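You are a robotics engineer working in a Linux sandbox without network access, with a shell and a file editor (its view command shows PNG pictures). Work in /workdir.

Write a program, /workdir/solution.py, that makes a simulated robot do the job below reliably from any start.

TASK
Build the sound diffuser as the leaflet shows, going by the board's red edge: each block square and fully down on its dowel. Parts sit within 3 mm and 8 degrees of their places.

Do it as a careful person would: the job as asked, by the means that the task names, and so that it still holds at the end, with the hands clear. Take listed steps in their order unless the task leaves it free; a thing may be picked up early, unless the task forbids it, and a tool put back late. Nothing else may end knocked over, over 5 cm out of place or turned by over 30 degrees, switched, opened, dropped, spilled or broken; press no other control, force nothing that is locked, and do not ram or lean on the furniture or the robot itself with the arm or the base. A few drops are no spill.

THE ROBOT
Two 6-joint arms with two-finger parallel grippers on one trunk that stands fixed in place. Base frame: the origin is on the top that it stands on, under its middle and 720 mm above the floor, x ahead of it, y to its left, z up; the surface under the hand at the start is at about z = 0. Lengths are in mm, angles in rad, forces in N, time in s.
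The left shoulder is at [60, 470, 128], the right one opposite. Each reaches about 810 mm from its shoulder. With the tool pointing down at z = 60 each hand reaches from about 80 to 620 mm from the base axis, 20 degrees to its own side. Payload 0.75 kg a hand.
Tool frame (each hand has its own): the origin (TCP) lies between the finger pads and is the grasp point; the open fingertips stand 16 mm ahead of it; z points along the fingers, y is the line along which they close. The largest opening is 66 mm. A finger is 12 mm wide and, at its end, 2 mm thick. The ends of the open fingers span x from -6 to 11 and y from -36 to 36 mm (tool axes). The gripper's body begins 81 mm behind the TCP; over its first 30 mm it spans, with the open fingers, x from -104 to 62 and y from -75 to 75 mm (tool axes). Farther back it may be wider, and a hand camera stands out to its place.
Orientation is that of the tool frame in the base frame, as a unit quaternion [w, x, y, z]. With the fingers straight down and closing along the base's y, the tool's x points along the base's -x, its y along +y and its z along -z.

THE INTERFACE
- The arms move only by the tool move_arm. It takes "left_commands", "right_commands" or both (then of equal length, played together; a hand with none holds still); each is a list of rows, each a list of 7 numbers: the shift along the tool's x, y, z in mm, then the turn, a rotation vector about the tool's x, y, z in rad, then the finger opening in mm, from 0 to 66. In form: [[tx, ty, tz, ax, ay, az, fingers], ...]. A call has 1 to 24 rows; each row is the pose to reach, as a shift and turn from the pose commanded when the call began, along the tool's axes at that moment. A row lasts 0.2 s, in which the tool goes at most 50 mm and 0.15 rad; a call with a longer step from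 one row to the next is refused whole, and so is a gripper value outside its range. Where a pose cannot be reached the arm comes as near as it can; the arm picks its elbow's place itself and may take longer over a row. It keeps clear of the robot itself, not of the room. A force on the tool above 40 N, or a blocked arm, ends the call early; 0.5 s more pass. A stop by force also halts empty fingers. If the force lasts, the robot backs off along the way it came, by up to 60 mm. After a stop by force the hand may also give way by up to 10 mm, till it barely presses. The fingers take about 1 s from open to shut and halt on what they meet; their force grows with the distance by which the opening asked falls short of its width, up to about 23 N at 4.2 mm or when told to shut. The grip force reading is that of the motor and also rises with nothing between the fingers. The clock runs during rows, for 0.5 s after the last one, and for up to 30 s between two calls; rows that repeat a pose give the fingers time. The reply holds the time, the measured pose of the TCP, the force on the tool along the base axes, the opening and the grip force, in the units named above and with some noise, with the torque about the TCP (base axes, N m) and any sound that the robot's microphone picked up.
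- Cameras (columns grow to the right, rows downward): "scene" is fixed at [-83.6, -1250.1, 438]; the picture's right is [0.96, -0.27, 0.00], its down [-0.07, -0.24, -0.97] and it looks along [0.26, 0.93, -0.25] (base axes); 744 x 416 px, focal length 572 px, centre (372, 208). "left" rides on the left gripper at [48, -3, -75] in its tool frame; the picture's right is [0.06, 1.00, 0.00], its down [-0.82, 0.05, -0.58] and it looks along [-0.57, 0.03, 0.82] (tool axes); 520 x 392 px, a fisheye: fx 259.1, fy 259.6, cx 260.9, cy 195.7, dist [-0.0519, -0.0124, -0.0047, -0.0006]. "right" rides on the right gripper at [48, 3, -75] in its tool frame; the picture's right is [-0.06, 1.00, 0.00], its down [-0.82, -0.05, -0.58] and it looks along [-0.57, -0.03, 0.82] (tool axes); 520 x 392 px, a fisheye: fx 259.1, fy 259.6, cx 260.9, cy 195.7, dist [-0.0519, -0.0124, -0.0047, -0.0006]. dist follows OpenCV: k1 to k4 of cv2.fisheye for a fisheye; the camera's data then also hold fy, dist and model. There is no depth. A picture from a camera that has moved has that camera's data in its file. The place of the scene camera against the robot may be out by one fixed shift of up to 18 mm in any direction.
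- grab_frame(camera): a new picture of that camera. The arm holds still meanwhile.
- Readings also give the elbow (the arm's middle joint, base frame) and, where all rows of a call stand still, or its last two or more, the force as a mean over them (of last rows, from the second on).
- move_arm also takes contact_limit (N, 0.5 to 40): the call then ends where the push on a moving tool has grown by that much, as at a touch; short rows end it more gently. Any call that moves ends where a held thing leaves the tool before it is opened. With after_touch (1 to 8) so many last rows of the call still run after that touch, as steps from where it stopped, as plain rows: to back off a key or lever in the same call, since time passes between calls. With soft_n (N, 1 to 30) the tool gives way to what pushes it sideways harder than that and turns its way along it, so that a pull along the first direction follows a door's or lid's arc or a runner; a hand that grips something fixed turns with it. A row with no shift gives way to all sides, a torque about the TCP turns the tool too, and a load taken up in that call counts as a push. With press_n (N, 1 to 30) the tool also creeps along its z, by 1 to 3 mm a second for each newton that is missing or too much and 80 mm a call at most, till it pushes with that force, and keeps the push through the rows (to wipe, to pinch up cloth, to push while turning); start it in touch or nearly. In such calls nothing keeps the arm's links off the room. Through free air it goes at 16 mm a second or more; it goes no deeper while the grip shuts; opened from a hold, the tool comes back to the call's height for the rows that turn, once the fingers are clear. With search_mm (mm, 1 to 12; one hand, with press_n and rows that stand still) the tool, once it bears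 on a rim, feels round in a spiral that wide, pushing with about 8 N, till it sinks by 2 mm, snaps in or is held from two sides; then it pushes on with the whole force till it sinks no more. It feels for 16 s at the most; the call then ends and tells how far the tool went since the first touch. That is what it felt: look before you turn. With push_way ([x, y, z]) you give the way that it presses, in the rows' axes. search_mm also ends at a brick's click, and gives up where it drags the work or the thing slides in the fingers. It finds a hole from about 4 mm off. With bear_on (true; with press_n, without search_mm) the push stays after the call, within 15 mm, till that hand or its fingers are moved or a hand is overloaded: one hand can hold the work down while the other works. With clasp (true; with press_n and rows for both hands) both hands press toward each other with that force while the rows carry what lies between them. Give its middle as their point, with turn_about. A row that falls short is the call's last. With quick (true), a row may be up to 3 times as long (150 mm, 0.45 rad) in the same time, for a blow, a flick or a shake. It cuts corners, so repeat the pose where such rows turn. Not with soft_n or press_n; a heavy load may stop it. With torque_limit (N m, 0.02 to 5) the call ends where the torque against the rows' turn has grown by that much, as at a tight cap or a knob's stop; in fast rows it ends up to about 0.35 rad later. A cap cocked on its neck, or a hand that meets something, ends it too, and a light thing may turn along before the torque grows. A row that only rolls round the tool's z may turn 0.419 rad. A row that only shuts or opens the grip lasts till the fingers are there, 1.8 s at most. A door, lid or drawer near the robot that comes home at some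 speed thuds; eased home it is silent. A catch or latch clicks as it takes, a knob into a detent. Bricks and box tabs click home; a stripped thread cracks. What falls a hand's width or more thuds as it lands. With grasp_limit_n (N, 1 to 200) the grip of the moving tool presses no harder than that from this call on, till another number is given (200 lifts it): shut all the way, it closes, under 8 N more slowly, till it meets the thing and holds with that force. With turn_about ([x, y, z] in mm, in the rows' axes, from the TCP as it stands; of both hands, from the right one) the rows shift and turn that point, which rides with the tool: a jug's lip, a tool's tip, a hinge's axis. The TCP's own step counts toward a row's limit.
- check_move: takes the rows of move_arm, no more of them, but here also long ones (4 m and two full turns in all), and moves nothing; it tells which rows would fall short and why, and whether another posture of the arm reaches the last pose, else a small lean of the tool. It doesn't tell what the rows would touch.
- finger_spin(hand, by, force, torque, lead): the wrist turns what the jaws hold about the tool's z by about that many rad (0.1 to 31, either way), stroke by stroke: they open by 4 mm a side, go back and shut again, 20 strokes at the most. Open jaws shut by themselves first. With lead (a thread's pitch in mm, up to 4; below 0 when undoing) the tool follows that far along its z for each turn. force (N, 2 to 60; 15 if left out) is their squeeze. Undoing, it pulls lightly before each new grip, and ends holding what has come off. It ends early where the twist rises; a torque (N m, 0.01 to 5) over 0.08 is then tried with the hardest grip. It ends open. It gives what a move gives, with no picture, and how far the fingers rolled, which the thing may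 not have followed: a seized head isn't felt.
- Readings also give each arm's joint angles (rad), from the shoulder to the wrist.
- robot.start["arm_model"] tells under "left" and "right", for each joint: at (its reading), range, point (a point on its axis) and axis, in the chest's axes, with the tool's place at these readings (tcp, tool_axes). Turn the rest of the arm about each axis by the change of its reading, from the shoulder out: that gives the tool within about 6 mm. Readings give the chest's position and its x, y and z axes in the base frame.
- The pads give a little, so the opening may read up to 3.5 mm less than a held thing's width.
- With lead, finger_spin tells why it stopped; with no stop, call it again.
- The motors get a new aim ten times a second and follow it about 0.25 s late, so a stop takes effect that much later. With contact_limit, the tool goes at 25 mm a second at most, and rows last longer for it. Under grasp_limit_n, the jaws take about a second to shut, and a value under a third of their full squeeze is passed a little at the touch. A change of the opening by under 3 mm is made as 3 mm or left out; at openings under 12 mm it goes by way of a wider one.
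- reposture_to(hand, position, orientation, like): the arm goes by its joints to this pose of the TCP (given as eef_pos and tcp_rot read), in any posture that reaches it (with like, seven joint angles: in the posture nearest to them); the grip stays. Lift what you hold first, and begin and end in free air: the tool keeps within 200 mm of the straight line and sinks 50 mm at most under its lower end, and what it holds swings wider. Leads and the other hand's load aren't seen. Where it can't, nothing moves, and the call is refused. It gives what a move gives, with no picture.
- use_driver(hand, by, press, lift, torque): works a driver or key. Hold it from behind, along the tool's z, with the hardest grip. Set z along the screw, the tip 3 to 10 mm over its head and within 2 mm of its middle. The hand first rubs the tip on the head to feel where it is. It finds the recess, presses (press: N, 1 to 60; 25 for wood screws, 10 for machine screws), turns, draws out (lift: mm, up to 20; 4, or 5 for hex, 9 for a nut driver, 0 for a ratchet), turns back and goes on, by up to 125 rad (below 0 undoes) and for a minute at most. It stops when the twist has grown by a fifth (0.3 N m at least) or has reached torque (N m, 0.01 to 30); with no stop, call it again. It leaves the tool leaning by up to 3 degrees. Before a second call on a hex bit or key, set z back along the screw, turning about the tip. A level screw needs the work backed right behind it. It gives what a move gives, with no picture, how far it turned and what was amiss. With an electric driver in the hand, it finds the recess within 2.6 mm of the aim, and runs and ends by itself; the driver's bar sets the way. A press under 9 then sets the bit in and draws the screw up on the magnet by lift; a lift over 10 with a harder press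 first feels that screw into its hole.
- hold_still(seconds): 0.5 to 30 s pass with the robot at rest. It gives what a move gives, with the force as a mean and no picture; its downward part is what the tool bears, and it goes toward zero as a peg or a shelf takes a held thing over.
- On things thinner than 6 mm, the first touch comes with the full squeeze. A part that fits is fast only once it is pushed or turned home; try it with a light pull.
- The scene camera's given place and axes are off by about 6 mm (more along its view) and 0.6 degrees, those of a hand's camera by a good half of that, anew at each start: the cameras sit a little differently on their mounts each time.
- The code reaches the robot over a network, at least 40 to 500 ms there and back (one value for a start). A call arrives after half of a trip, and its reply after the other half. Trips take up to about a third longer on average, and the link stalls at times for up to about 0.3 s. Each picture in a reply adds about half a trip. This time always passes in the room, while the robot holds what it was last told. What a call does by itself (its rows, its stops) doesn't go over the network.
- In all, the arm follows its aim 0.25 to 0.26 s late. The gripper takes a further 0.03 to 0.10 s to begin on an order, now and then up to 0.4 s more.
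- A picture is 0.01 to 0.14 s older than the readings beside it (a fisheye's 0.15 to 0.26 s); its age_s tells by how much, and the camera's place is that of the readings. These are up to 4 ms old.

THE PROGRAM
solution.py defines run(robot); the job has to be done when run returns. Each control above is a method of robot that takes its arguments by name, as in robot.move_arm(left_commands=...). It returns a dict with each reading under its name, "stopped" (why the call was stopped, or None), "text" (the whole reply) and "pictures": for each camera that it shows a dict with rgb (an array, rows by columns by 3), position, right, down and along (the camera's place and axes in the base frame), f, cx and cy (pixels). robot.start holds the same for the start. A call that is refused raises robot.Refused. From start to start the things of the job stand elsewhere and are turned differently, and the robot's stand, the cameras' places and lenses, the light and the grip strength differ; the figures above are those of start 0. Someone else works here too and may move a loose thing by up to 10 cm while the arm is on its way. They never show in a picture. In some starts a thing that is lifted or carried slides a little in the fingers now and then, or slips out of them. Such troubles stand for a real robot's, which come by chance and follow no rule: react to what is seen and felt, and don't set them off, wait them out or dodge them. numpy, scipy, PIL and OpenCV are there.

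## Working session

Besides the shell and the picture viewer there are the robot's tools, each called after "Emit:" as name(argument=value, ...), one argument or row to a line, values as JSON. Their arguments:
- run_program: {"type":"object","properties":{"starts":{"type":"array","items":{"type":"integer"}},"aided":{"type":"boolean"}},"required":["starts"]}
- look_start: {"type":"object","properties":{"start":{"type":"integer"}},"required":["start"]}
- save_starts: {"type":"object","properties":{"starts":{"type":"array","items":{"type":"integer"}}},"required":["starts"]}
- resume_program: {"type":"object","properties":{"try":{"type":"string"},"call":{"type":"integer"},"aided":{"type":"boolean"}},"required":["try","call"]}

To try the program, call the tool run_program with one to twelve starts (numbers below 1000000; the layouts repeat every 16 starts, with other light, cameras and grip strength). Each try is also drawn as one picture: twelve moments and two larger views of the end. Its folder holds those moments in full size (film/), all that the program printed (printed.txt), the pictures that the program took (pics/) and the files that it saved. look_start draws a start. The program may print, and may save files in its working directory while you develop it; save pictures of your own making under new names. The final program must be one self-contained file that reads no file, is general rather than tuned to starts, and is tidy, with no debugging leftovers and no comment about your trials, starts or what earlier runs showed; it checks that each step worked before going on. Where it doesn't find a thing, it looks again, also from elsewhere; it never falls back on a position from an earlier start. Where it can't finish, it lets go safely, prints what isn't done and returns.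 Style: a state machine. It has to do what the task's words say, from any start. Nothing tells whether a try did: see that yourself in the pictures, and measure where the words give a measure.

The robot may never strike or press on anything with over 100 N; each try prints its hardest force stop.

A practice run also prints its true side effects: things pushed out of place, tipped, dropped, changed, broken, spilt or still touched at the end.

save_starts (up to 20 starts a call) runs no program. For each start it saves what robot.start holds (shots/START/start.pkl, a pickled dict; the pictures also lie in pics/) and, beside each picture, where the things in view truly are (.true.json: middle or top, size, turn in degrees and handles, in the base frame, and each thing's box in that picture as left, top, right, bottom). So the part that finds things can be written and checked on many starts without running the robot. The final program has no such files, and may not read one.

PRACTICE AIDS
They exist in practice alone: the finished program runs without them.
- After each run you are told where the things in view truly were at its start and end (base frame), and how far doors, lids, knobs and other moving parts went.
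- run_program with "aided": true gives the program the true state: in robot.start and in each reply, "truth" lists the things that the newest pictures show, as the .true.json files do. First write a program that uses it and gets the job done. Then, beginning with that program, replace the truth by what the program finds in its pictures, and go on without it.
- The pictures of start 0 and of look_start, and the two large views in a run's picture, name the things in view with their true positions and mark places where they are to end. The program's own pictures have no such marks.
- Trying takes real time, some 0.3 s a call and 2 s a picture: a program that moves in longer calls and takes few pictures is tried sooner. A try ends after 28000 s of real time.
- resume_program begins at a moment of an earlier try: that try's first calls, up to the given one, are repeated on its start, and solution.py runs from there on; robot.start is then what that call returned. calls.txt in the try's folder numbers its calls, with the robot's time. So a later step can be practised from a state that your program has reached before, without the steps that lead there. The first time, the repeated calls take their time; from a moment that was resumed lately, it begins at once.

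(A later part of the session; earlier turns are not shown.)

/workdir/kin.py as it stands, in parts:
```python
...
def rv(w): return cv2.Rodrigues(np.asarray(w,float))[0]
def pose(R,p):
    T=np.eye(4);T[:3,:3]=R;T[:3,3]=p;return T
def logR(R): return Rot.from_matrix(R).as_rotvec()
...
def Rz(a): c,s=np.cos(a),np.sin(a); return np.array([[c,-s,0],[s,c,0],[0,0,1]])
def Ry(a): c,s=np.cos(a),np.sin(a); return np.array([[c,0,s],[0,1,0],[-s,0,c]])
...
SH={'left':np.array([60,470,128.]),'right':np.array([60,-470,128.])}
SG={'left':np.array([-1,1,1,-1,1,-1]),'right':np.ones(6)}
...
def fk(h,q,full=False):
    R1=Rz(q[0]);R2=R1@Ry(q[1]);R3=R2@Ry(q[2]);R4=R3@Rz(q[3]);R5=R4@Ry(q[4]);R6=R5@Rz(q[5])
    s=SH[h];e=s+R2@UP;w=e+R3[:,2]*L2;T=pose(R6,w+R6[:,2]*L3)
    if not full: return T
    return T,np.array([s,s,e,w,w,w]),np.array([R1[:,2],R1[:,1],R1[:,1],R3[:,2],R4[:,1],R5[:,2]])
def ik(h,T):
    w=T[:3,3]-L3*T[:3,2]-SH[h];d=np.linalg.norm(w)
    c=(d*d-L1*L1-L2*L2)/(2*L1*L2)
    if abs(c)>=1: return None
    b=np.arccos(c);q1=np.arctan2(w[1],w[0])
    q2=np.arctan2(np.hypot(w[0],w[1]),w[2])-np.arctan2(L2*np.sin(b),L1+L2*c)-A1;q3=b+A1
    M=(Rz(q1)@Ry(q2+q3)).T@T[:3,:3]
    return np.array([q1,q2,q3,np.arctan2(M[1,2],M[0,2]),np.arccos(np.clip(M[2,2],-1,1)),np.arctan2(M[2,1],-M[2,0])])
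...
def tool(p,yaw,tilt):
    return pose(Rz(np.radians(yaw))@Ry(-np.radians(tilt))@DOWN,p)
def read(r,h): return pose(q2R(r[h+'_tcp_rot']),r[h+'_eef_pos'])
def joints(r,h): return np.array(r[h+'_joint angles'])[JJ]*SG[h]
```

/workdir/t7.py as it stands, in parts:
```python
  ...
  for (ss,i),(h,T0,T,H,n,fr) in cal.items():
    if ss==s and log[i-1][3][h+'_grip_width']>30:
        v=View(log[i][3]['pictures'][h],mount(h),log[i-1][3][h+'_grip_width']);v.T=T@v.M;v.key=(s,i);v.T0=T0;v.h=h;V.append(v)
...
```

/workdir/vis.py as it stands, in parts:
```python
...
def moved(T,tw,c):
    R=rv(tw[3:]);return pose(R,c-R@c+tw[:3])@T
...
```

```bash
cd /workdir && cat > t9.py <<'E'
from vis import *
np.set_printoptions(precision=2,suppress=True,linewidth=220)
out,sc=pickle.load(open('cal2.pkl','rb'))
W=np.array([1,1,1,250,250,250])
def tq(h,q):
    T,P,A=fk(h,q,True);R=T[:3,:3]
    com=[(P[1]+P[2])/2,(P[2]+P[3])/2,P[3]+R[:,2]*90-R[:,0]*10]
    return np.array([sum(m*np.cross(c-P[j],[0,0,-9.81e-3])@A[j] for m,c,k in zip((.8,.7,.8),com,(1,2,5)) if j<=k) for j in range(6)])
def model(h,q,t,x):
    T=fk(h,q+np.r_[0,x[12:16],0]/57.3+t*np.r_[0,x[16:20],0]/57.3)@pose(rv(x[9:12]/57.3),x[6:9])
    return moved(T,x[:6]/[1,1,1,57.3,57.3,57.3],SH[h])
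for s in (0,2,7):
  for h in SH:
    D=[(ik(h,T0),tq(h,ik(h,T0)),T) for (ss,i),(hh,T0,T) in out.items() if ss==s and hh==h][:35]
    for n in (12,16,20):
        def res(x):
            x=np.r_[x,np.zeros(20-n)];o=[]
            for q,t,T in D:
                M=model(h,q,t,x);o.append(np.r_[T[:3,3]-M[:3,3],logR(T[:3,:3]@M[:3,:3].T)]*W)
            return np.concatenate(o)
        r=least_squares(res,np.zeros(n),loss='soft_l1',f_scale=.5);x=r.x
        print(s,h,np.median(abs(r.fun.reshape(-1,6)/W*[1,1,1,57,57,57]),0)*1.48,x[:3],x[3:6],x[6:9],x[9:12],x[12:16],x[16:])
E
python3 t9.py
```

```text
0 left [0.8  0.92 1.62 0.38 0.09 0.36] [-4.69  1.8   5.04] [-0.5   1.79  0.57] [-0.94 -1.12  0.84] [ 0.04  0.21 -2.79] [] []
0 left [0.39 0.32 0.22 0.08 0.07 0.05] [3.53 3.2  1.13] [-0.35  0.02  0.54] [-0.82 -1.31  1.45] [-0.14  0.09 -2.7 ] [ 0.19  0.02 -1.79  0.8 ] []
0 left [0.42 0.34 0.21 0.05 0.06 0.05] [3.37 3.38 1.76] [-0.34  0.01  0.55] [-0.83 -1.31  1.83] [-0.14  0.07 -2.7 ] [ 0.33  0.03 -1.79  0.78] [-0.01 -0.01  0.11  0.14]
0 right [0.61 0.62 1.53 0.17 0.17 0.12] [-0.15 -2.74  6.07] [-1.09  0.4  -0.21] [ 1.48  0.12 -0.68] [ 0.41 -0.12 -5.83] [] []
0 right [0.36 0.24 0.27 0.05 0.07 0.08] [ 4.37  0.04 -1.05] [-0.46 -0.26 -0.05] [ 1.77  0.38 -1.12] [ 0.34 -0.22 -5.67] [-0.05  0.09  0.2   1.02] []
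0 right [0.33 0.26 0.3  0.06 0.07 0.07] [ 4.5  -0.   -1.58] [-0.43 -0.29 -0.04] [ 1.79  0.4  -1.61] [ 0.34 -0.19 -5.66] [-0.03 -0.26  0.22  1.03] [ 0.    0.11 -0.15 -0.36]
2 left [0.38 0.31 0.44 0.12 0.09 0.05] [-0.24  0.58 -0.38] [0.01 0.05 0.05] [-1.9   2.97 -2.15] [-0.09  0.32 -0.03] [] []
2 left [0.29 0.31 0.28 0.08 0.11 0.04] [0.23 1.18 0.62] [-0.08 -0.24  0.07] [-1.91  2.98 -1.86] [-0.11  0.34  0.  ] [ 0.27  0.08 -0.22 -0.15] []
2 left [0.27 0.32 0.22 0.08 0.09 0.04] [0.08 1.31 1.03] [-0.08 -0.24  0.07] [-1.95  2.98 -1.59] [-0.11  0.33  0.01] [ 0.37 -0.07 -0.22 -0.16] [-0.01  0.04  0.09  0.08]
2 right [2.33 2.76 6.6  0.73 0.94 0.59] [-17.47  13.98 -16.45] [ 4.24  3.3  -1.18] [ 6.09  2.25 -7.56] [-0.61 -0.5  -3.37] [] []
2 right [0.35 0.44 0.28 0.08 0.08 0.09] [-8.13 -4.36 -1.8 ] [ 0.26  0.53 -1.57] [ 4.1   2.96 -3.34] [-0.18 -0.21 -3.72] [-0.23 -0.6   4.91 -1.61] []
2 right [0.34 0.47 0.28 0.09 0.07 0.1 ] [-8.34 -4.64 -1.53] [ 0.19  0.53 -1.59] [ 4.16  2.94 -3.39] [-0.19 -0.22 -3.75] [-0.06 -0.13  4.96 -1.62] [-0.02 -0.16 -0.1   0.08]
7 left [1.17 2.59 2.93 0.62 0.23 0.56] [-6.95  2.33 14.26] [-0.37  3.27  0.66] [ 4.5  -3.8   0.28] [ 0.08  0.2  -0.54] [] []
7 left [0.31 0.28 0.17 0.05 0.07 0.04] [4.15 3.64 0.38] [-0.12  0.17  0.9 ] [ 4.49 -2.96 -1.19] [-0.26  0.21 -0.13] [ 0.13 -0.39 -3.19  1.74] []
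7 left [0.31 0.27 0.19 0.04 0.08 0.04] [4.05 3.68 0.23] [-0.1   0.18  0.91] [ 4.5  -2.97 -1.43] [-0.25  0.21 -0.12] [ 0.14 -0.77 -3.19  1.73] [-0.    0.11 -0.09 -0.23]
7 right [1.59 2.26 5.02 1.09 0.87 0.82] [ 8.05 -3.67  9.24] [-2.56 -2.53  0.37] [ 0.32 -0.22  6.42] [ 1.13  0.68 -3.79] [] []
7 right [0.53 0.23 0.36 0.08 0.19 0.08] [ 3.55  4.28 -0.4 ] [-0.53  0.11  1.51] [0.67 0.46 2.99] [ 0.09  0.23 -2.6 ] [-0.12 -0.13 -4.59  1.21] []
7 right [0.45 0.21 0.32 0.07 0.18 0.09] [ 3.7   4.41 -0.15] [-0.53  0.11  1.53] [0.65 0.46 3.42] [ 0.09  0.22 -2.59] [-0.22  0.51 -4.6   1.23] [ 0.01 -0.18  0.15  0.39]
```

```bash
cd /workdir && cat kin.py > solution.py; cat >> solution.py <<'E'
def path(T0,T,step=40):
    d=T[:3,3]-T0[:3,3]; w=logR(T0[:3,:3].T@T[:3,:3])
    n=int(max(1,np.ceil(max(np.linalg.norm(d)/step,np.linalg.norm(w)/0.14))))
    return [pose(T0[:3,:3]@rv(w*i/n),T0[:3,3]+d*i/n) for i in range(1,n+1)]
def campose(p): return pose(Rot.from_matrix(np.array([p['right'],p['down'],p['along']]).T).as_matrix(),p['position'])
def mount(h):
    s=1 if h=='right' else -1;a=np.arctan2(.575,.8182)
    return pose(Rz(s*.06)@Ry(-a)@Rz(np.pi/2),[47.9,s*2.88,-74.9])
def run(robot):
    np.set_printoptions(precision=1,suppress=True,linewidth=200,formatter={'float':lambda x:'%6.1f'%x})
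    log=[]; st=robot.start
    cmd={h:read(st,h) for h in SH}
    def play(h,P,g=66,tag='',**k):
        rows=[];T=P[-1]
        for X in P:
            D=np.linalg.inv(cmd[h])@X; rows.append([float(v) for v in [*D[:3,3],*logR(D[:3,:3]),g]])
        r=robot.move_arm(**{h+'_commands':rows},**k); cmd[h]=T
        show(tag,h,r); return r
    def show(tag,h,r):
        T=cmd[h]
        print(tag,T[:3,3],'err',read(r,h)[:3,3]-T[:3,3],1000*(joints(r,h)-ik(h,T)),np.array(r[h+'_contact_force']),r['t'],r['stopped'] or '')
        log.append((tag,h,T,r))
    def go(h,T,step=40,hold=0,**k): return play(h,path(cmd[h],T,step)+[T]*hold,**k)
    def pic(h):
        T=campose(robot.grab_frame(camera=h)['pictures'][h])@np.linalg.inv(mount(h))
        print('   pic',T[:3,3]-cmd[h][:3,3],1000*(ik(h,T)-ik(h,cmd[h])))
    def rep(h,T):
        r=robot.reposture_to(hand=h,position=T[:3,3].tolist(),orientation=Rot.from_matrix(T[:3,:3]).as_quat()[[3,0,1,2]].tolist(),like=np.insert(ik(h,T)*SG[h],2,0).tolist());cmd[h]=T
        show('rep',h,r)
    park={'left':tool([260,330,230],-30,0),'right':tool([260,-330,230],30,0)}
    for h in SH: go(h,park[h])
    h='right'
    rep(h,tool([330,-20,150],90,0))
    for i in range(14): pic(h)
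    for i in range(8): show('hold',h,robot.hold_still(seconds=.5))
    go(h,tool([330,-20,90],90,0),step=10,tag='down10')
    for i in range(14): pic(h)
    for i in range(6): show('hold',h,robot.hold_still(seconds=.5))
    for i in range(6): go(h,cmd[h],tag='same')
    for z in list(range(95,125,5))+list(range(120,80,-5)): go(h,tool([330,-20,z],90,0),step=1.3,tag='slow')
    for i in range(8): pic(h)
    q=ik(h,cmd[h])
    for j in range(5):
        for a in (4,8,12,16,20,16,12,8,4,0,-4,-8,-4,0):
            go(h,fk(h,q-np.eye(6)[j]*a/1000*(2 if j in(1,2) else 1)),step=.8,tag=f'j{j} {a:3d}')
    pickle.dump((st,log),open('log.pkl','wb'))
    print(' '*3000)
E
```

```text
(no output)
```

Emit:
run_program(
  starts=[3],
  aided=true,
)

```text
start 3: the program ran to its end; ended at 134 s after 144 calls; force stops 0; side effects: none; picture: runs/005_start3/film.png
truly, at the start (base frame, mm): diffuser block middle [103.0, 185.0, 15.0], turned 120.0 degrees; diffuser block middle [141.0, -238.0, 15.0], turned -135.0 degrees; diffuser block middle [219.0, -308.0, 15.0], turned -79.0 degrees; diffuser block middle [154.0, 254.0, 15.0], turned -39.0 degrees; diffuser block middle [339.0, -173.0, 28.0], turned -104.0 degrees; diffuser block middle [259.0, 179.0, 28.0], turned -177.0 degrees; diffuser block middle [138.0, 112.0, 28.0], turned 63.0 degrees; diffuser block middle [133.0, -77.0, 28.0], turned 136.0 degrees; diffuser block middle [354.0, -390.0, 28.0], turned -146.0 degrees; diffuser block middle [319.0, 168.0, 40.0], turned -167.0 degrees; diffuser block middle [325.0, 301.0, 40.0], turned -67.0 degrees; diffuser block middle [512.0, 339.0, 40.0], turned -114.0 degrees; diffuser block middle [324.0, -264.0, 40.0], turned -108.0 degrees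; diffuser block middle [419.0, 194.0, 40.0], turned -112.0 degrees; diffuser block middle [400.0, -307.0, 53.0], turned -126.0 degrees; diffuser block middle [550.0, -214.0, 53.0], turned -58.0 degrees
truly, at the end (base frame, mm): diffuser block middle [103.0, 185.0, 15.0], turned 120.0 degrees; diffuser block middle [141.0, -238.0, 15.0], turned -135.0 degrees; diffuser block middle [219.0, -308.0, 15.0], turned -79.0 degrees; diffuser block middle [154.0, 254.0, 15.0], turned -39.0 degrees; diffuser block middle [339.0, -173.0, 28.0], turned -104.0 degrees; diffuser block middle [259.0, 179.0, 28.0], turned -177.0 degrees; diffuser block middle [138.0, 112.0, 28.0], turned 63.0 degrees; diffuser block middle [133.0, -77.0, 28.0], turned 136.0 degrees; diffuser block middle [354.0, -390.0, 28.0], turned -146.0 degrees; diffuser block middle [319.0, 168.0, 40.0], turned -167.0 degrees; diffuser block middle [325.0, 301.0, 40.0], turned -67.0 degrees; diffuser block middle [512.0, 339.0, 40.0], turned -114.0 degrees; diffuser block middle [324.0, -264.0, 40.0], turned -108.0 degrees; diffuser block middle [419.0, 194.0, 40.0], turned -112.0 degrees; diffuser block middle [400.0, -307.0, 53.0], turned -126.0 degrees; diffuser block middle [550.0, -214.0, 53.0], turned -58.0 degrees
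```

```bash
cd /workdir && cat runs/005_start3/printed.txt | sed 's/  */ /g'
```

```text
 [ 260.0 330.0 230.0] err [ -0.6 -1.4 1.4] [ -5.3 -4.4 -1.0 -2.0 -1.2 -8.9] [ 3.0 -2.4 1.7] 2.0 
 [ 260.0 -330.0 230.0] err [ 2.1 1.4 0.2] [ -1.7 0.6 -1.0 2.0 -10.2 8.9] [ 3.1 2.7 1.5] 3.4 
rep [ 330.0 -20.0 150.0] err [ -0.5 -4.1 -10.0] [ -4.4 5.6 24.7 2.0 -3.9 1.4] [ -5.0 -9.0 -2.1] 5.3 
 pic [ -0.4 -4.0 -10.3] [ -3.7 7.3 21.9 1.0 -1.8 1.7]
 pic [ -0.3 -3.8 -10.5] [ -3.7 8.3 20.8 1.1 -1.8 1.7]
 pic [ -0.3 -3.8 -10.5] [ -3.7 8.3 20.8 1.1 -1.8 1.7]
 pic [ -0.3 -3.8 -10.5] [ -3.7 8.2 20.9 1.1 -2.0 1.7]
 pic [ -0.3 -3.8 -10.5] [ -3.7 8.2 21.0 1.0 -2.1 1.7]
 pic [ -0.3 -3.8 -10.4] [ -3.7 8.1 20.6 1.1 -1.8 1.7]
 pic [ -0.3 -3.8 -10.4] [ -3.7 8.1 20.7 1.1 -1.8 1.7]
 pic [ -0.2 -3.8 -10.4] [ -3.9 8.3 20.3 1.1 -1.7 1.5]
 pic [ -0.2 -3.7 -10.4] [ -3.8 8.7 19.6 1.1 -1.5 1.6]
 pic [ -0.2 -3.7 -10.4] [ -3.8 8.7 19.6 1.1 -1.5 1.6]
 pic [ -0.2 -3.7 -10.4] [ -3.8 8.6 19.7 1.1 -1.6 1.5]
 pic [ -0.2 -3.7 -10.4] [ -3.8 8.6 19.8 1.1 -1.7 1.6]
 pic [ -0.2 -3.7 -10.4] [ -3.8 8.6 19.8 1.1 -1.8 1.5]
 pic [ -0.2 -3.7 -10.4] [ -3.8 8.5 20.0 1.1 -2.0 1.5]
hold [ 330.0 -20.0 150.0] err [ -0.1 -3.2 -10.2] [ -4.4 7.6 20.7 2.0 -3.9 1.4] [ -4.6 -9.1 -2.0] 8.2 
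hold [ 330.0 -20.0 150.0] err [ -0.1 -3.0 -10.2] [ -4.4 9.6 18.7 2.0 -3.9 1.4] [ -4.3 -7.9 -2.0] 9.3 
hold [ 330.0 -20.0 150.0] err [ -0.1 -2.9 -10.2] [ -4.4 9.6 18.7 2.0 -3.9 1.4] [ -4.9 -7.4 -2.1] 10.4 
hold [ 330.0 -20.0 150.0] err [ -0.1 -2.8 -10.1] [ -4.4 9.6 18.7 2.0 -3.9 1.4] [ -4.2 -6.0 -1.7] 11.5 
hold [ 330.0 -20.0 150.0] err [ 0.0 -2.7 -10.1] [ -2.4 9.6 17.7 2.0 -3.9 1.4] [ -3.6 -6.1 -0.5] 12.6 
hold [ 330.0 -20.0 150.0] err [ -0.1 -2.6 -10.0] [ -2.4 9.6 17.7 2.0 -3.9 1.4] [ -4.1 -7.1 -1.6] 13.7 
hold [ 330.0 -20.0 150.0] err [ -0.1 -2.5 -10.0] [ -2.4 9.6 17.7 2.0 -3.9 1.4] [ -4.0 -6.0 -2.6] 14.8 
hold [ 330.0 -20.0 150.0] err [ -0.1 -2.5 -10.0] [ -2.4 9.6 17.7 2.0 -3.9 1.4] [ -2.8 -5.6 -1.2] 15.9 
down10 [ 330.0 -20.0 90.0] err [ 0.2 -2.0 -4.7] [ -2.4 3.8 8.8 2.0 -3.1 1.4] [ 0.0 1.3 2.3] 17.7 
 pic [ 0.2 -2.3 -5.1] [ -3.2 4.9 8.7 1.5 -2.5 0.3]
 pic [ 0.2 -2.3 -5.2] [ -3.2 5.0 8.9 1.5 -2.8 0.3]
 pic [ 0.2 -2.3 -5.2] [ -3.2 5.0 8.9 1.5 -2.7 0.3]
 pic [ 0.2 -2.3 -5.2] [ -3.2 5.1 8.7 1.5 -2.5 0.3]
 pic [ 0.2 -2.3 -5.3] [ -3.2 5.1 9.0 1.5 -2.8 0.2]
 pic [ 0.2 -2.3 -5.4] [ -3.2 5.2 8.8 1.5 -2.6 0.2]
 pic [ 0.2 -2.3 -5.4] [ -3.2 5.2 8.8 1.5 -2.6 0.2]
 pic [ 0.2 -2.4 -5.4] [ -3.3 4.9 9.4 1.5 -2.7 0.1]
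 pic [ 0.2 -2.4 -5.5] [ -3.3 5.1 9.5 1.5 -2.8 0.1]
 pic [ 0.2 -2.4 -5.5] [ -3.3 5.1 9.5 1.5 -2.8 0.1]
 pic [ 0.2 -2.4 -5.5] [ -3.3 5.2 9.4 1.5 -2.6 0.0]
 pic [ 0.2 -2.4 -5.6] [ -3.3 5.2 9.6 1.6 -2.9 0.0]
 pic [ 0.1 -2.4 -5.6] [ -3.1 5.1 9.9 1.5 -2.9 0.2]
 pic [ 0.1 -2.4 -5.6] [ -3.1 5.1 9.8 1.5 -2.8 0.2]
hold [ 330.0 -20.0 90.0] err [ -0.1 -2.2 -5.9] [ -2.4 4.8 11.8 2.0 -5.1 -0.6] [ 0.7 1.1 1.7] 20.5 
hold [ 330.0 -20.0 90.0] err [ -0.3 -2.2 -6.2] [ -2.4 4.8 11.8 2.0 -5.1 -0.6] [ 0.5 0.5 1.8] 21.6 
hold [ 330.0 -20.0 90.0] err [ -0.3 -2.4 -6.5] [ -2.4 4.8 11.8 2.0 -5.1 -0.6] [ 0.4 0.7 2.0] 22.7 
hold [ 330.0 -20.0 90.0] err [ -0.4 -2.5 -6.7] [ -2.4 4.8 13.8 2.0 -5.1 -0.6] [ -0.1 0.6 2.0] 23.7 
hold [ 330.0 -20.0 90.0] err [ -0.5 -2.5 -6.9] [ -2.4 4.8 13.8 2.0 -5.1 -0.6] [ 0.9 0.1 1.6] 24.8 
hold [ 330.0 -20.0 90.0] err [ -0.6 -2.5 -7.1] [ -2.4 6.8 13.8 2.0 -5.1 -0.6] [ -0.7 -0.1 0.7] 25.9 
same [ 330.0 -20.0 90.0] err [ -0.7 -2.5 -7.2] [ -2.4 6.8 13.8 2.0 -5.1 -0.6] [ -0.4 0.2 2.5] 26.7 
same [ 330.0 -20.0 90.0] err [ -0.7 -2.5 -7.4] [ -2.4 6.8 13.8 2.0 -5.1 -0.6] [ 1.3 -0.2 0.9] 27.5 
same [ 330.0 -20.0 90.0] err [ -0.8 -2.6 -7.5] [ -2.4 6.8 13.8 2.0 -5.1 -0.6] [ 0.0 0.3 1.1] 28.2 
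same [ 330.0 -20.0 90.0] err [ -0.8 -2.6 -7.6] [ -2.4 6.8 13.8 2.0 -5.1 -0.6] [ -0.1 0.1 0.6] 29.0 
same [ 330.0 -20.0 90.0] err [ -0.9 -2.7 -7.8] [ -2.4 6.8 13.8 2.0 -5.1 -0.6] [ -0.4 -0.3 1.1] 29.8 
same [ 330.0 -20.0 90.0] err [ -1.0 -2.7 -7.9] [ -2.4 6.8 15.8 2.0 -5.1 -0.6] [ 0.6 -0.3 1.4] 30.6 
slow [ 330.0 -20.0 95.0] err [ -1.8 -4.1 -12.5] [ -2.4 9.6 23.5 2.0 -8.7 -0.6] [ -3.9 -6.7 -1.5] 32.0 
slow [ 330.0 -20.0 100.0] err [ -2.3 -5.0 -15.7] [ -2.4 12.2 30.7 2.0 -11.6 -0.6] [ -2.5 -5.1 -1.5] 33.4 
slow [ 330.0 -20.0 105.0] err [ -1.7 -4.0 -14.3] [ -2.4 14.5 22.5 2.0 -7.6 -0.6] [ -4.7 -6.3 -1.8] 34.7 
slow [ 330.0 -20.0 110.0] err [ -1.9 -4.0 -15.5] [ -2.4 16.5 23.7 2.0 -4.8 -0.6] [ -3.6 -5.3 -2.2] 36.1 
slow [ 330.0 -20.0 115.0] err [ -1.9 -4.1 -17.2] [ -2.4 18.2 25.5 2.0 -8.3 -0.6] [ -1.6 -2.5 -2.9] 37.5 
slow [ 330.0 -20.0 120.0] err [ -1.3 -3.3 -15.7] [ -2.4 19.5 20.9 2.0 -5.0 -0.6] [ -3.1 -5.1 -1.9] 38.9 
slow [ 330.0 -20.0 120.0] err [ -1.3 -3.2 -15.6] [ -2.4 19.5 18.9 2.0 -5.0 -0.6] [ -2.7 -5.2 -2.8] 39.7 
slow [ 330.0 -20.0 115.0] err [ -0.2 -1.5 -10.6] [ -2.4 18.2 4.5 2.0 -0.3 -0.6] [ 4.0 5.6 1.9] 41.1 
slow [ 330.0 -20.0 110.0] err [ 0.4 -0.6 -7.2] [ -2.4 16.5 -4.3 2.0 5.2 -0.6] [ 1.8 2.6 2.0] 42.5 
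slow [ 330.0 -20.0 105.0] err [ -0.1 -1.2 -7.4] [ -2.4 14.5 -1.5 2.0 4.4 -0.6] [ 1.8 2.0 1.5] 43.9 
slow [ 330.0 -20.0 100.0] err [ 0.4 -0.5 -5.1] [ -2.4 14.2 -7.3 2.0 7.4 -0.6] [ 1.5 1.3 1.4] 45.2 
slow [ 330.0 -20.0 95.0] err [ -0.4 -1.9 -6.9] [ -2.4 11.6 2.5 2.0 3.3 -0.6] [ 1.1 2.3 1.7] 46.6 
slow [ 330.0 -20.0 90.0] err [ -0.1 -1.3 -5.2] [ -2.4 8.8 1.8 2.0 3.9 -0.6] [ 0.0 1.0 2.7] 48.0 
slow [ 330.0 -20.0 85.0] err [ -0.3 -1.7 -6.5] [ -2.4 12.6 -0.5 0.0 6.3 -0.6] [ 0.1 -1.1 0.9] 49.4 
 pic [ -0.2 -1.7 -6.3] [ -1.5 13.4 -2.5 0.5 7.8 0.0]
 pic [ -0.1 -1.5 -6.3] [ -1.6 13.5 -2.6 0.5 6.8 -0.0]
 pic [ -0.1 -1.5 -6.3] [ -1.6 13.5 -2.4 0.5 6.6 -0.0]
 pic [ -0.1 -1.5 -6.4] [ -1.6 13.6 -2.3 0.5 6.4 -0.0]
 pic [ -0.1 -1.5 -6.4] [ -1.6 13.6 -2.3 0.5 6.5 -0.0]
 pic [ -0.1 -1.5 -6.4] [ -1.6 13.7 -2.4 0.4 6.6 -0.0]
 pic [ -0.1 -1.5 -6.5] [ -1.6 13.8 -2.3 0.4 6.5 0.0]
 pic [ -0.1 -1.5 -6.5] [ -1.6 13.8 -2.3 0.5 6.5 -0.0]
j0 4 [ 331.8 -21.1 85.0] err [ -2.1 -0.4 -7.0] [ 1.6 12.6 0.5 -0.0 4.3 -0.6] [ 0.8 1.2 2.7] 51.6 
j0 8 [ 333.6 -22.2 85.0] err [ -3.8 -0.0 -8.0] [ 5.6 13.6 4.5 0.0 2.3 -0.6] [ 0.9 2.9 2.4] 52.8 
j0 12 [ 335.4 -23.3 85.0] err [ -4.1 -0.0 -8.3] [ 6.6 13.6 4.5 0.0 2.3 -0.6] [ 0.0 1.1 1.3] 54.0 
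j0 16 [ 337.2 -24.4 85.0] err [ -4.6 0.6 -8.6] [ 8.6 13.6 4.5 0.0 0.3 -0.6] [ -0.7 0.0 0.3] 55.2 
j0 20 [ 338.9 -25.5 85.0] err [ -4.5 0.3 -8.6] [ 8.6 13.6 4.5 -2.0 0.3 -0.6] [ -1.1 1.0 1.5] 56.4 
j0 16 [ 337.2 -24.4 85.0] err [ -3.0 -1.3 -8.7] [ 3.6 13.6 4.5 -2.0 4.3 -0.6] [ -3.1 -2.8 0.8] 57.5 
j0 12 [ 335.4 -23.3 85.0] err [ -1.1 -2.4 -9.0] [ -0.4 13.6 4.5 -2.0 4.3 -0.6] [ -1.4 -3.2 0.6] 58.7 
j0 8 [ 333.6 -22.2 85.0] err [ 0.4 -2.9 -10.8] [ -3.4 13.6 11.5 0.0 -6.7 1.4] [ 3.0 4.8 1.1] 59.9 
j0 4 [ 331.8 -21.1 85.0] err [ 0.2 -4.9 -10.9] [ -5.4 13.6 11.5 -0.0 2.3 -0.6] [ -3.6 -6.9 -1.3] 61.1 
j0 0 [ 330.0 -20.0 85.0] err [ 0.7 -5.3 -10.8] [ -5.4 13.6 11.5 -0.0 4.3 -0.6] [ -4.1 -7.4 -1.7] 62.3 
j0 -4 [ 328.2 -18.9 85.0] err [ 0.9 -5.3 -10.9] [ -6.4 13.6 11.5 -0.0 4.3 -0.6] [ -3.4 -6.7 -1.3] 63.5 
j0 -8 [ 326.4 -17.9 85.0] err [ 1.2 -5.6 -10.7] [ -8.4 13.6 9.5 0.0 4.3 -0.6] [ -4.3 -7.1 -0.4] 64.7 
j0 -4 [ 328.2 -18.9 85.0] err [ -0.5 -4.2 -10.7] [ -3.4 15.6 9.5 2.0 2.3 -0.6] [ -2.1 -2.6 1.0] 65.9 
j0 0 [ 330.0 -20.0 85.0] err [ -2.4 -3.3 -10.3] [ 0.6 15.6 7.5 2.0 6.3 -0.6] [ -5.1 -7.6 -1.5] 67.1 
j1 4 [ 330.2 -19.7 89.2] err [ -2.1 -2.8 -14.6] [ -0.4 23.6 7.5 2.0 0.3 -0.6] [ -0.6 0.4 -0.4] 68.9 
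j1 8 [ 330.3 -19.5 93.4] err [ -2.0 -2.8 -19.6] [ -0.4 31.6 11.5 2.0 -2.7 -0.6] [ 1.6 2.8 -1.4] 70.7 
j1 12 [ 330.5 -19.2 97.6] err [ -2.8 -3.6 -22.4] [ -0.4 36.6 9.5 2.0 2.3 -0.6] [ 2.0 4.1 -2.3] 72.5 
j1 16 [ 330.6 -19.1 101.8] err [ -2.7 -3.6 -22.7] [ -0.4 37.6 9.5 2.0 2.3 -0.6] [ 1.5 2.2 -3.2] 74.2 
j1 20 [ 330.7 -18.9 106.0] err [ -2.4 -3.7 -22.5] [ -0.4 38.6 9.5 2.0 6.3 -0.6] [ 2.6 4.7 -1.7] 76.0 
j1 16 [ 330.6 -19.1 101.8] err [ -1.5 -1.7 -18.0] [ -0.4 28.6 9.5 2.0 -4.7 -0.6] [ 4.6 6.5 -0.3] 77.8 
j1 12 [ 330.5 -19.2 97.6] err [ -1.1 -1.9 -13.6] [ -0.4 20.6 9.5 -2.0 -2.7 -0.6] [ 3.0 5.5 0.7] 79.6 
j1 8 [ 330.3 -19.5 93.4] err [ -1.5 -3.1 -10.3] [ -0.4 12.6 13.5 -2.0 0.3 -0.6] [ 0.0 1.1 0.0] 81.4 
j1 4 [ 330.2 -19.7 89.2] err [ -1.4 -2.3 -7.5] [ -0.4 8.6 13.5 0.0 -2.7 -0.6] [ -1.3 -2.0 1.2] 83.2 
j1 0 [ 330.0 -20.0 85.0] err [ -1.5 -2.5 -7.8] [ -0.4 8.6 9.5 -0.0 0.3 -0.6] [ 0.1 -1.3 1.4] 85.0 
j1 -4 [ 329.8 -20.3 80.8] err [ -1.9 -3.2 -9.3] [ -0.4 12.6 9.5 -0.0 4.3 -0.6] [ -2.6 -6.9 -0.2] 86.7 
j1 -8 [ 329.6 -20.6 76.6] err [ -1.3 -2.6 -7.2] [ -0.4 8.6 9.5 -2.0 -0.7 -0.6] [ 0.0 -1.7 1.8] 88.6 
j1 -4 [ 329.8 -20.3 80.8] err [ -2.0 -3.1 -11.5] [ -0.4 16.6 9.5 -0.0 2.3 -0.6] [ -0.7 -1.8 0.5] 90.3 
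j1 0 [ 330.0 -20.0 85.0] err [ -1.8 -3.1 -14.9] [ -0.4 24.6 6.5 -0.0 4.3 -0.6] [ -1.1 -1.4 -0.7] 92.1 
j2 4 [ 331.0 -18.3 87.4] err [ -2.4 -3.9 -16.5] [ -0.4 24.6 12.5 -0.0 2.3 -0.6] [ -1.1 -2.4 -1.0] 93.5 
j2 8 [ 332.0 -16.7 89.8] err [ -2.9 -5.0 -18.0] [ -0.4 24.6 16.5 0.0 0.3 -0.6] [ -2.0 -5.3 -2.1] 94.9 
j2 12 [ 333.0 -15.0 92.2] err [ -2.6 -4.2 -15.7] [ -0.4 24.6 10.5 0.0 6.3 -0.6] [ -3.1 -5.5 -2.4] 96.3 
j2 16 [ 334.0 -13.4 94.6] err [ -2.6 -3.7 -15.3] [ -0.4 24.6 8.5 0.0 7.3 -0.6] [ -3.7 -6.0 -1.5] 97.7 
j2 20 [ 334.9 -11.8 97.0] err [ -2.2 -3.9 -15.5] [ -0.4 24.6 9.5 0.0 6.3 -0.6] [ -3.5 -6.3 -2.1] 99.0 
j2 16 [ 334.0 -13.4 94.6] err [ -0.9 -1.3 -14.8] [ -0.4 24.6 6.5 0.0 -4.7 -0.6] [ 3.2 6.7 1.0] 100.5 
j2 12 [ 333.0 -15.0 92.2] err [ -0.2 -1.5 -12.4] [ -0.4 24.6 0.5 -2.0 2.3 -0.6] [ 3.3 5.2 2.5] 101.8 
j2 8 [ 332.0 -16.7 89.8] err [ -1.4 -2.0 -13.0] [ -0.4 24.6 1.5 2.0 6.3 -0.6] [ -1.1 -1.2 -1.1] 103.2 
j2 4 [ 331.0 -18.3 87.4] err [ -0.9 -2.3 -14.7] [ -0.4 24.6 8.5 -2.0 -2.7 -0.6] [ 2.6 5.0 0.3] 104.7 
j2 0 [ 330.0 -20.0 85.0] err [ -0.5 -1.8 -14.4] [ -0.4 22.6 6.5 -2.0 -4.7 -0.6] [ 2.5 2.8 -0.8] 106.1 
j2 -4 [ 329.0 -21.7 82.6] err [ -0.7 -1.7 -12.2] [ -0.4 22.6 -0.5 -2.0 4.3 -0.6] [ -0.6 -1.1 -0.2] 107.5 
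j2 -8 [ 328.0 -23.4 80.3] err [ -1.1 -1.3 -12.6] [ -0.4 22.6 0.5 2.0 0.3 -0.6] [ 2.9 5.9 1.2] 108.9 
j2 -4 [ 329.0 -21.7 82.6] err [ -2.1 -3.0 -14.9] [ -0.4 22.6 10.5 2.0 -0.7 -0.6] [ 0.9 2.5 -0.8] 110.2 
j2 0 [ 330.0 -20.0 85.0] err [ -2.7 -4.2 -16.6] [ -0.4 22.6 14.5 2.0 0.3 -0.6] [ -1.0 -1.6 -0.5] 111.6 
j3 4 [ 330.7 -20.4 85.0] err [ -2.7 -4.0 -14.7] [ -0.4 22.6 9.5 2.0 7.3 -0.6] [ -3.5 -5.2 -1.5] 112.4 
j3 8 [ 331.4 -20.8 85.0] err [ -3.3 -3.5 -14.4] [ -0.4 22.6 9.5 5.0 7.3 -0.6] [ -2.6 -5.7 -1.4] 113.2 
j3 12 [ 332.0 -21.2 85.0] err [ -2.1 -2.2 -14.4] [ -0.4 22.6 7.5 3.0 -0.7 -0.6] [ 1.9 2.8 -1.3] 114.0 
j3 16 [ 332.7 -21.6 85.0] err [ -2.8 -3.2 -13.8] [ -0.4 22.6 7.5 4.0 7.3 -0.6] [ -3.6 -6.1 -1.5] 114.7 
j3 20 [ 333.4 -22.0 85.0] err [ -2.7 -3.4 -13.7] [ -0.4 22.6 6.5 4.0 7.3 -0.6] [ -3.2 -5.8 -0.3] 115.6 
j3 16 [ 332.7 -21.6 85.0] err [ -1.9 -3.7 -13.6] [ -0.4 22.6 6.5 -0.0 7.3 -0.6] [ -4.0 -6.4 -0.8] 116.3 
j3 12 [ 332.0 -21.2 85.0] err [ -0.9 -3.6 -13.6] [ -0.4 22.6 6.5 -4.0 6.3 -0.6] [ -0.1 0.4 0.3] 117.1 
j3 8 [ 331.4 -20.8 85.0] err [ -0.3 -3.9 -13.6] [ -0.4 22.6 6.5 -8.0 6.3 -0.6] [ -0.5 0.4 0.1] 117.9 
j3 4 [ 330.7 -20.4 85.0] err [ -1.8 -3.6 -13.4] [ -0.4 22.6 6.5 -1.0 9.3 -0.6] [ -1.5 -4.2 -0.6] 118.7 
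j3 0 [ 330.0 -20.0 85.0] err [ -0.8 -3.6 -13.4] [ -0.4 22.6 4.5 -5.0 6.3 -0.6] [ -0.1 -0.7 0.3] 119.5 
j3 -4 [ 329.3 -19.6 85.0] err [ -1.2 -2.5 -13.6] [ -0.4 22.6 4.5 -2.0 2.3 -0.6] [ 0.0 0.3 -0.3] 120.4 
j3 -8 [ 328.6 -19.2 85.0] err [ -0.8 -3.4 -13.5] [ -0.4 22.6 4.5 -6.0 6.3 -0.6] [ -1.7 -2.6 -0.7] 121.2 
j3 -4 [ 329.3 -19.6 85.0] err [ -1.5 -2.9 -13.4] [ -0.4 22.6 4.5 -2.0 4.3 -0.6] [ 1.9 0.4 0.3] 122.0 
j3 0 [ 330.0 -20.0 85.0] err [ -2.2 -2.5 -13.4] [ -0.4 22.6 4.5 2.0 4.3 -0.6] [ 0.4 1.0 0.3] 122.7 
j4 4 [ 330.4 -19.3 85.0] err [ -2.4 -3.0 -13.4] [ -0.4 22.6 4.5 2.0 8.3 -0.6] [ -1.3 -1.6 0.3] 123.5 
j4 8 [ 330.8 -18.6 85.0] err [ -2.3 -2.9 -13.3] [ -0.4 22.6 4.5 2.0 7.3 -0.6] [ 0.7 1.6 1.0] 124.3 
j4 12 [ 331.2 -17.9 85.0] err [ -1.3 -3.1 -13.3] [ -0.4 22.6 4.5 -2.0 5.3 -0.6] [ 0.2 -0.4 0.1] 125.2 
j4 16 [ 331.6 -17.3 85.0] err [ -1.1 -2.1 -13.3] [ -0.4 22.6 4.5 0.0 1.3 -0.6] [ 3.6 5.7 0.5] 126.0 
j4 20 [ 332.1 -16.6 85.0] err [ -1.7 -2.9 -13.3] [ -0.4 22.6 4.5 0.0 5.3 -0.6] [ -1.6 -3.4 -0.4] 126.8 
j4 16 [ 331.6 -17.3 85.0] err [ -1.1 -2.1 -13.2] [ -0.4 22.6 4.5 0.0 1.3 -0.6] [ 2.9 4.3 0.6] 127.5 
j4 12 [ 331.2 -17.9 85.0] err [ -1.1 -1.8 -14.8] [ -0.4 22.6 9.5 -0.0 -7.7 -0.6] [ 4.4 6.8 0.3] 128.3 
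j4 8 [ 330.8 -18.6 85.0] err [ -2.1 -4.2 -15.0] [ -0.4 22.6 11.5 -2.0 3.3 -0.6] [ -0.5 -1.5 -0.8] 129.2 
j4 4 [ 330.4 -19.3 85.0] err [ -1.2 -2.7 -15.1] [ -0.4 22.6 11.5 -2.0 -5.7 -0.6] [ 2.0 3.0 -0.6] 130.0 
j4 0 [ 330.0 -20.0 85.0] err [ -1.7 -3.1 -14.9] [ -0.4 22.6 11.5 -0.0 -2.7 -0.6] [ -1.4 -0.3 -0.9] 130.8 
j4 -4 [ 329.6 -20.7 85.0] err [ -2.3 -3.6 -14.7] [ -0.4 22.6 11.5 2.0 2.3 -0.6] [ -4.2 -5.5 -2.1] 131.6 
j4 -8 [ 329.2 -21.4 85.0] err [ -1.7 -2.9 -14.6] [ -0.4 22.6 11.5 2.0 -1.7 -0.6] [ -1.9 -3.4 -0.9] 132.6 
j4 -4 [ 329.6 -20.7 85.0] err [ -2.2 -4.3 -14.2] [ -0.4 22.6 9.5 -2.0 5.3 -0.6] [ -3.2 -7.5 -1.7] 133.4 
j4 0 [ 330.0 -20.0 85.0] err [ -1.3 -2.8 -14.3] [ -0.4 22.6 7.5 -0.0 -0.7 -0.6] [ 2.0 2.8 0.0] 134.2 
 
```

```bash
cd /workdir && cat kin.py > exp_head.py; cat >> exp_head.py <<'E'
def path(T0,T,step=40):
    d=T[:3,3]-T0[:3,3]; w=logR(T0[:3,:3].T@T[:3,:3])
    n=int(max(1,np.ceil(max(np.linalg.norm(d)/step,np.linalg.norm(w)/0.14))))
    return [pose(T0[:3,:3]@rv(w*i/n),T0[:3,3]+d*i/n) for i in range(1,n+1)]
def moved(T,tw,c):
    R=rv(tw[3:]);return pose(R,c-R@c+tw[:3])@T
CAL={'left':np.array([3.53,3.2,1.13,-.35,.02,.54,-2.7,.19,.02,-1.79,.8]),'right':np.array([4.37,.04,-1.05,-.46,-.26,-.05,-5.67,-.05,.09,.2,1.02])}
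def true(h,N):
    x=CAL[h];return moved(fk(h,ik(h,N)+np.r_[0,x[7:],x[6]]/57.3),x[:6]/[1,1,1,57.3,57.3,57.3],SH[h])
def nominal(h,T):
    x=CAL[h];B=moved(np.eye(4),x[:6]/[1,1,1,57.3,57.3,57.3],SH[h]);return fk(h,ik(h,np.linalg.inv(B)@T)-np.r_[0,x[7:],x[6]]/57.3)
class X:
    def __init__(s,robot):
        np.set_printoptions(precision=1,suppress=True,linewidth=200,formatter={'float':lambda x:'%.1f'%x})
        s.robot=robot;s.log=[];s.r=robot.start;s.cmd={h:read(s.r,h) for h in SH};s.g={h:66 for h in SH};s.off={h:np.zeros(3) for h in SH}
    def play(s,h,P,**k):
        for i in range(0,len(P),24):
            rows=[]
            for Y in P[i:i+24]:
                D=np.linalg.inv(s.cmd[h])@Y; rows.append([float(v) for v in [*D[:3,3],*logR(D[:3,:3]),s.g[h]]])
            s.r=s.robot.move_arm(**{h+'_commands':rows},**k); s.cmd[h]=Y
    def show(s,tag,h,T):
        r=s.r;A=true(h,read(r,h));s.err=A[:3,3]-T[:3,3]
        print(tag,T[:3,3],'err',s.err,np.degrees(logR(A[:3,:3]@T[:3,:3].T)),'F',np.array(r[h+'_contact_force']),'g',r[h+'_grip_width'],r['t'],r['stopped'] or '',*[f'{k}: {v}' for k,v in r.items() if k not in s.robot.start and 'allow' not in k])
        s.log.append((tag,h,s.cmd[h],r))
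    def go(s,h,T,step=40,hold=0,g=None,tag='go',**k):
        if g is not None: s.g[h]=g
        N=nominal(h,T);N[:3,3]+=s.off[h]
        s.play(h,path(s.cmd[h],N,step)+[N]*hold,**k);s.show(tag,h,T)
    def dither(s,h,T,n=8,a0=1.4,a1=.5,f=np.array([6,15,10,5,5,9])/1000):
        N=nominal(h,T);N[:3,3]+=s.off[h];q=ik(h,N)
        s.play(h,path(s.cmd[h],N)+[fk(h,q+f*a*(-1)**i*np.array([1,1,-1,1,1,1])) for i,a in enumerate(np.linspace(a0,a1,n))]+[N]);s.show('dith',h,T)
    def settle(s,h,T,n=2,**k):
        for i in range(n): s.dither(h,T,**k);s.off[h]=s.off[h]-s.err
    def pic(s,h): s.log.append(('pic',h,None,s.robot.grab_frame(camera=h)))
    def rep(s,h,T):
        N=nominal(h,T);s.r=s.robot.reposture_to(hand=h,position=N[:3,3].tolist(),orientation=Rot.from_matrix(N[:3,:3]).as_quat()[[3,0,1,2]].tolist(),like=np.insert(ik(h,N)*SG[h],2,0).tolist());s.cmd[h]=N
        s.show('rep',h,T)
    def end(s):
        pickle.dump((s.robot.start,s.log),open('log.pkl','wb'));print(' '*3000)
def run(robot):
    x=X(robot)
    try: body(x)
    finally: x.end()
E
cat exp_head.py > solution.py; cat >> solution.py <<'E'
def body(x):
    x.rep('left',tool([260,330,230],-30,0));x.rep('right',tool([260,-330,230],30,0))
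    h='right'
    def pick(p,H,yaw,tilt,depth=5):
        x.go(h,tool([*p,200],yaw,tilt));x.go(h,tool([*p,H+40],yaw,tilt));x.settle(h,tool([*p,H+30],yaw,tilt));x.pic(h)
        x.go(h,tool([*p,H],yaw,tilt),step=10);x.settle(h,tool([*p,H-depth],yaw,tilt));x.pic(h)
        x.go(h,tool([*p,H-depth],yaw,tilt),g=0,hold=4,tag='shut');x.pic(h)
        x.go(h,tool([*p,H+130],yaw,tilt),step=25);x.pic(h)
    pick([345,-176],55,98,15)
    c=np.array([328.,0]);z=18+50
    x.go(h,tool([*c,z+100],90,15));x.pic(h)
    for d in [(0,0),(1.5,0),(2.5,0),(3.5,0),(5,0),(0,2),(0,3.5),(0,-2),(0,-3.5),(0,0)]:
        x.go(h,tool([*c+d,z+30],90,15),step=15);x.settle(h,tool([*c+d,z+21],90,15),3);x.pic(h)
        for dz in (9,3,-3,-9): x.go(h,tool([*c+d,z+dz],90,15),step=3,tag='  down')
        x.pic(h)
    x.go(h,tool([*c,z-3],90,15),g=50,hold=3,tag='open');x.pic(h);x.go(h,tool([*c,z+100],90,15),step=20);x.pic(h)
    pick([368,-285],105,87,30,12)
    c=np.array([288.,0]);z=18+93
    x.go(h,tool([*c,z+110],90,30));x.pic(h)
    x.go(h,tool([*c,z+75],90,30));x.settle(h,tool([*c,z+62],90,30),3);x.pic(h)
    for dz in (50,35,20,9,3,-3,-9): x.go(h,tool([*c,z+dz],90,30),step=3,tag='  down');x.pic(h)
    x.go(h,tool([*c,z-3],90,30),g=50,hold=3,tag='open');x.pic(h);x.go(h,tool([*c,z+100],90,30),step=20);x.pic(h)
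E
```

```text
(no output)
```

Emit:
run_program(
  starts=[0],
  aided=true,
)

```text
start 0: the program ran to its end; ended at 223 s after 159 calls; force stops 0; side effects: none; picture: runs/006_start0/film.png
truly, at the start (base frame, mm): diffuser block middle [92.0, 223.0, 15.0], turned 155.0 degrees; diffuser block middle [47.0, -174.0, 15.0], turned -54.0 degrees; diffuser block middle [220.0, -293.0, 15.0], turned 136.0 degrees; diffuser block middle [221.0, 256.0, 15.0], turned 32.0 degrees; diffuser block middle [345.0, -176.0, 28.0], turned -82.0 degrees; diffuser block middle [408.0, 159.0, 28.0], turned -105.0 degrees; diffuser block middle [306.0, 202.0, 28.0], turned 64.0 degrees; diffuser block middle [135.0, -142.0, 28.0], turned -36.0 degrees; diffuser block middle [187.0, -410.0, 28.0], turned 110.0 degrees; diffuser block middle [197.0, 54.0, 40.0], turned -23.0 degrees; diffuser block middle [346.0, 321.0, 40.0], turned -69.0 degrees; diffuser block middle [515.0, 268.0, 40.0], turned -60.0 degrees; diffuser block middle [310.0, -254.0, 40.0], turned 78.0 degrees; diffuser block middle [502.0, 176.0, 40.0], turned -107.0 degrees; diffuser block middle [495.0, -363.0, 53.0], turned -134.0 degrees; diffuser block middle [368.0, -285.0, 53.0], turned -3.0 degrees
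truly, at the end (base frame, mm): diffuser block middle [92.0, 223.0, 15.0], turned 155.0 degrees; diffuser block middle [47.0, -174.0, 15.0], turned -54.0 degrees; diffuser block middle [220.0, -293.0, 15.0], turned 136.0 degrees; diffuser block middle [221.0, 256.0, 15.0], turned 32.0 degrees; diffuser block middle [325.0, -7.0, 46.0], turned -92.0 degrees; diffuser block middle [408.0, 159.0, 28.0], turned -105.0 degrees; diffuser block middle [306.0, 202.0, 28.0], turned 64.0 degrees; diffuser block middle [135.0, -142.0, 28.0], turned -36.0 degrees; diffuser block middle [187.0, -410.0, 28.0], turned 110.0 degrees; diffuser block middle [197.0, 54.0, 40.0], turned -23.0 degrees; diffuser block middle [346.0, 321.0, 40.0], turned -69.0 degrees; diffuser block middle [515.0, 268.0, 40.0], turned -60.0 degrees; diffuser block middle [310.0, -254.0, 40.0], turned 78.0 degrees; diffuser block middle [502.0, 176.0, 40.0], turned -107.0 degrees; diffuser block middle [495.0, -363.0, 53.0], turned -134.0 degrees; diffuser block middle [292.0, 55.0, 51.0], turned -12.0 degrees
```

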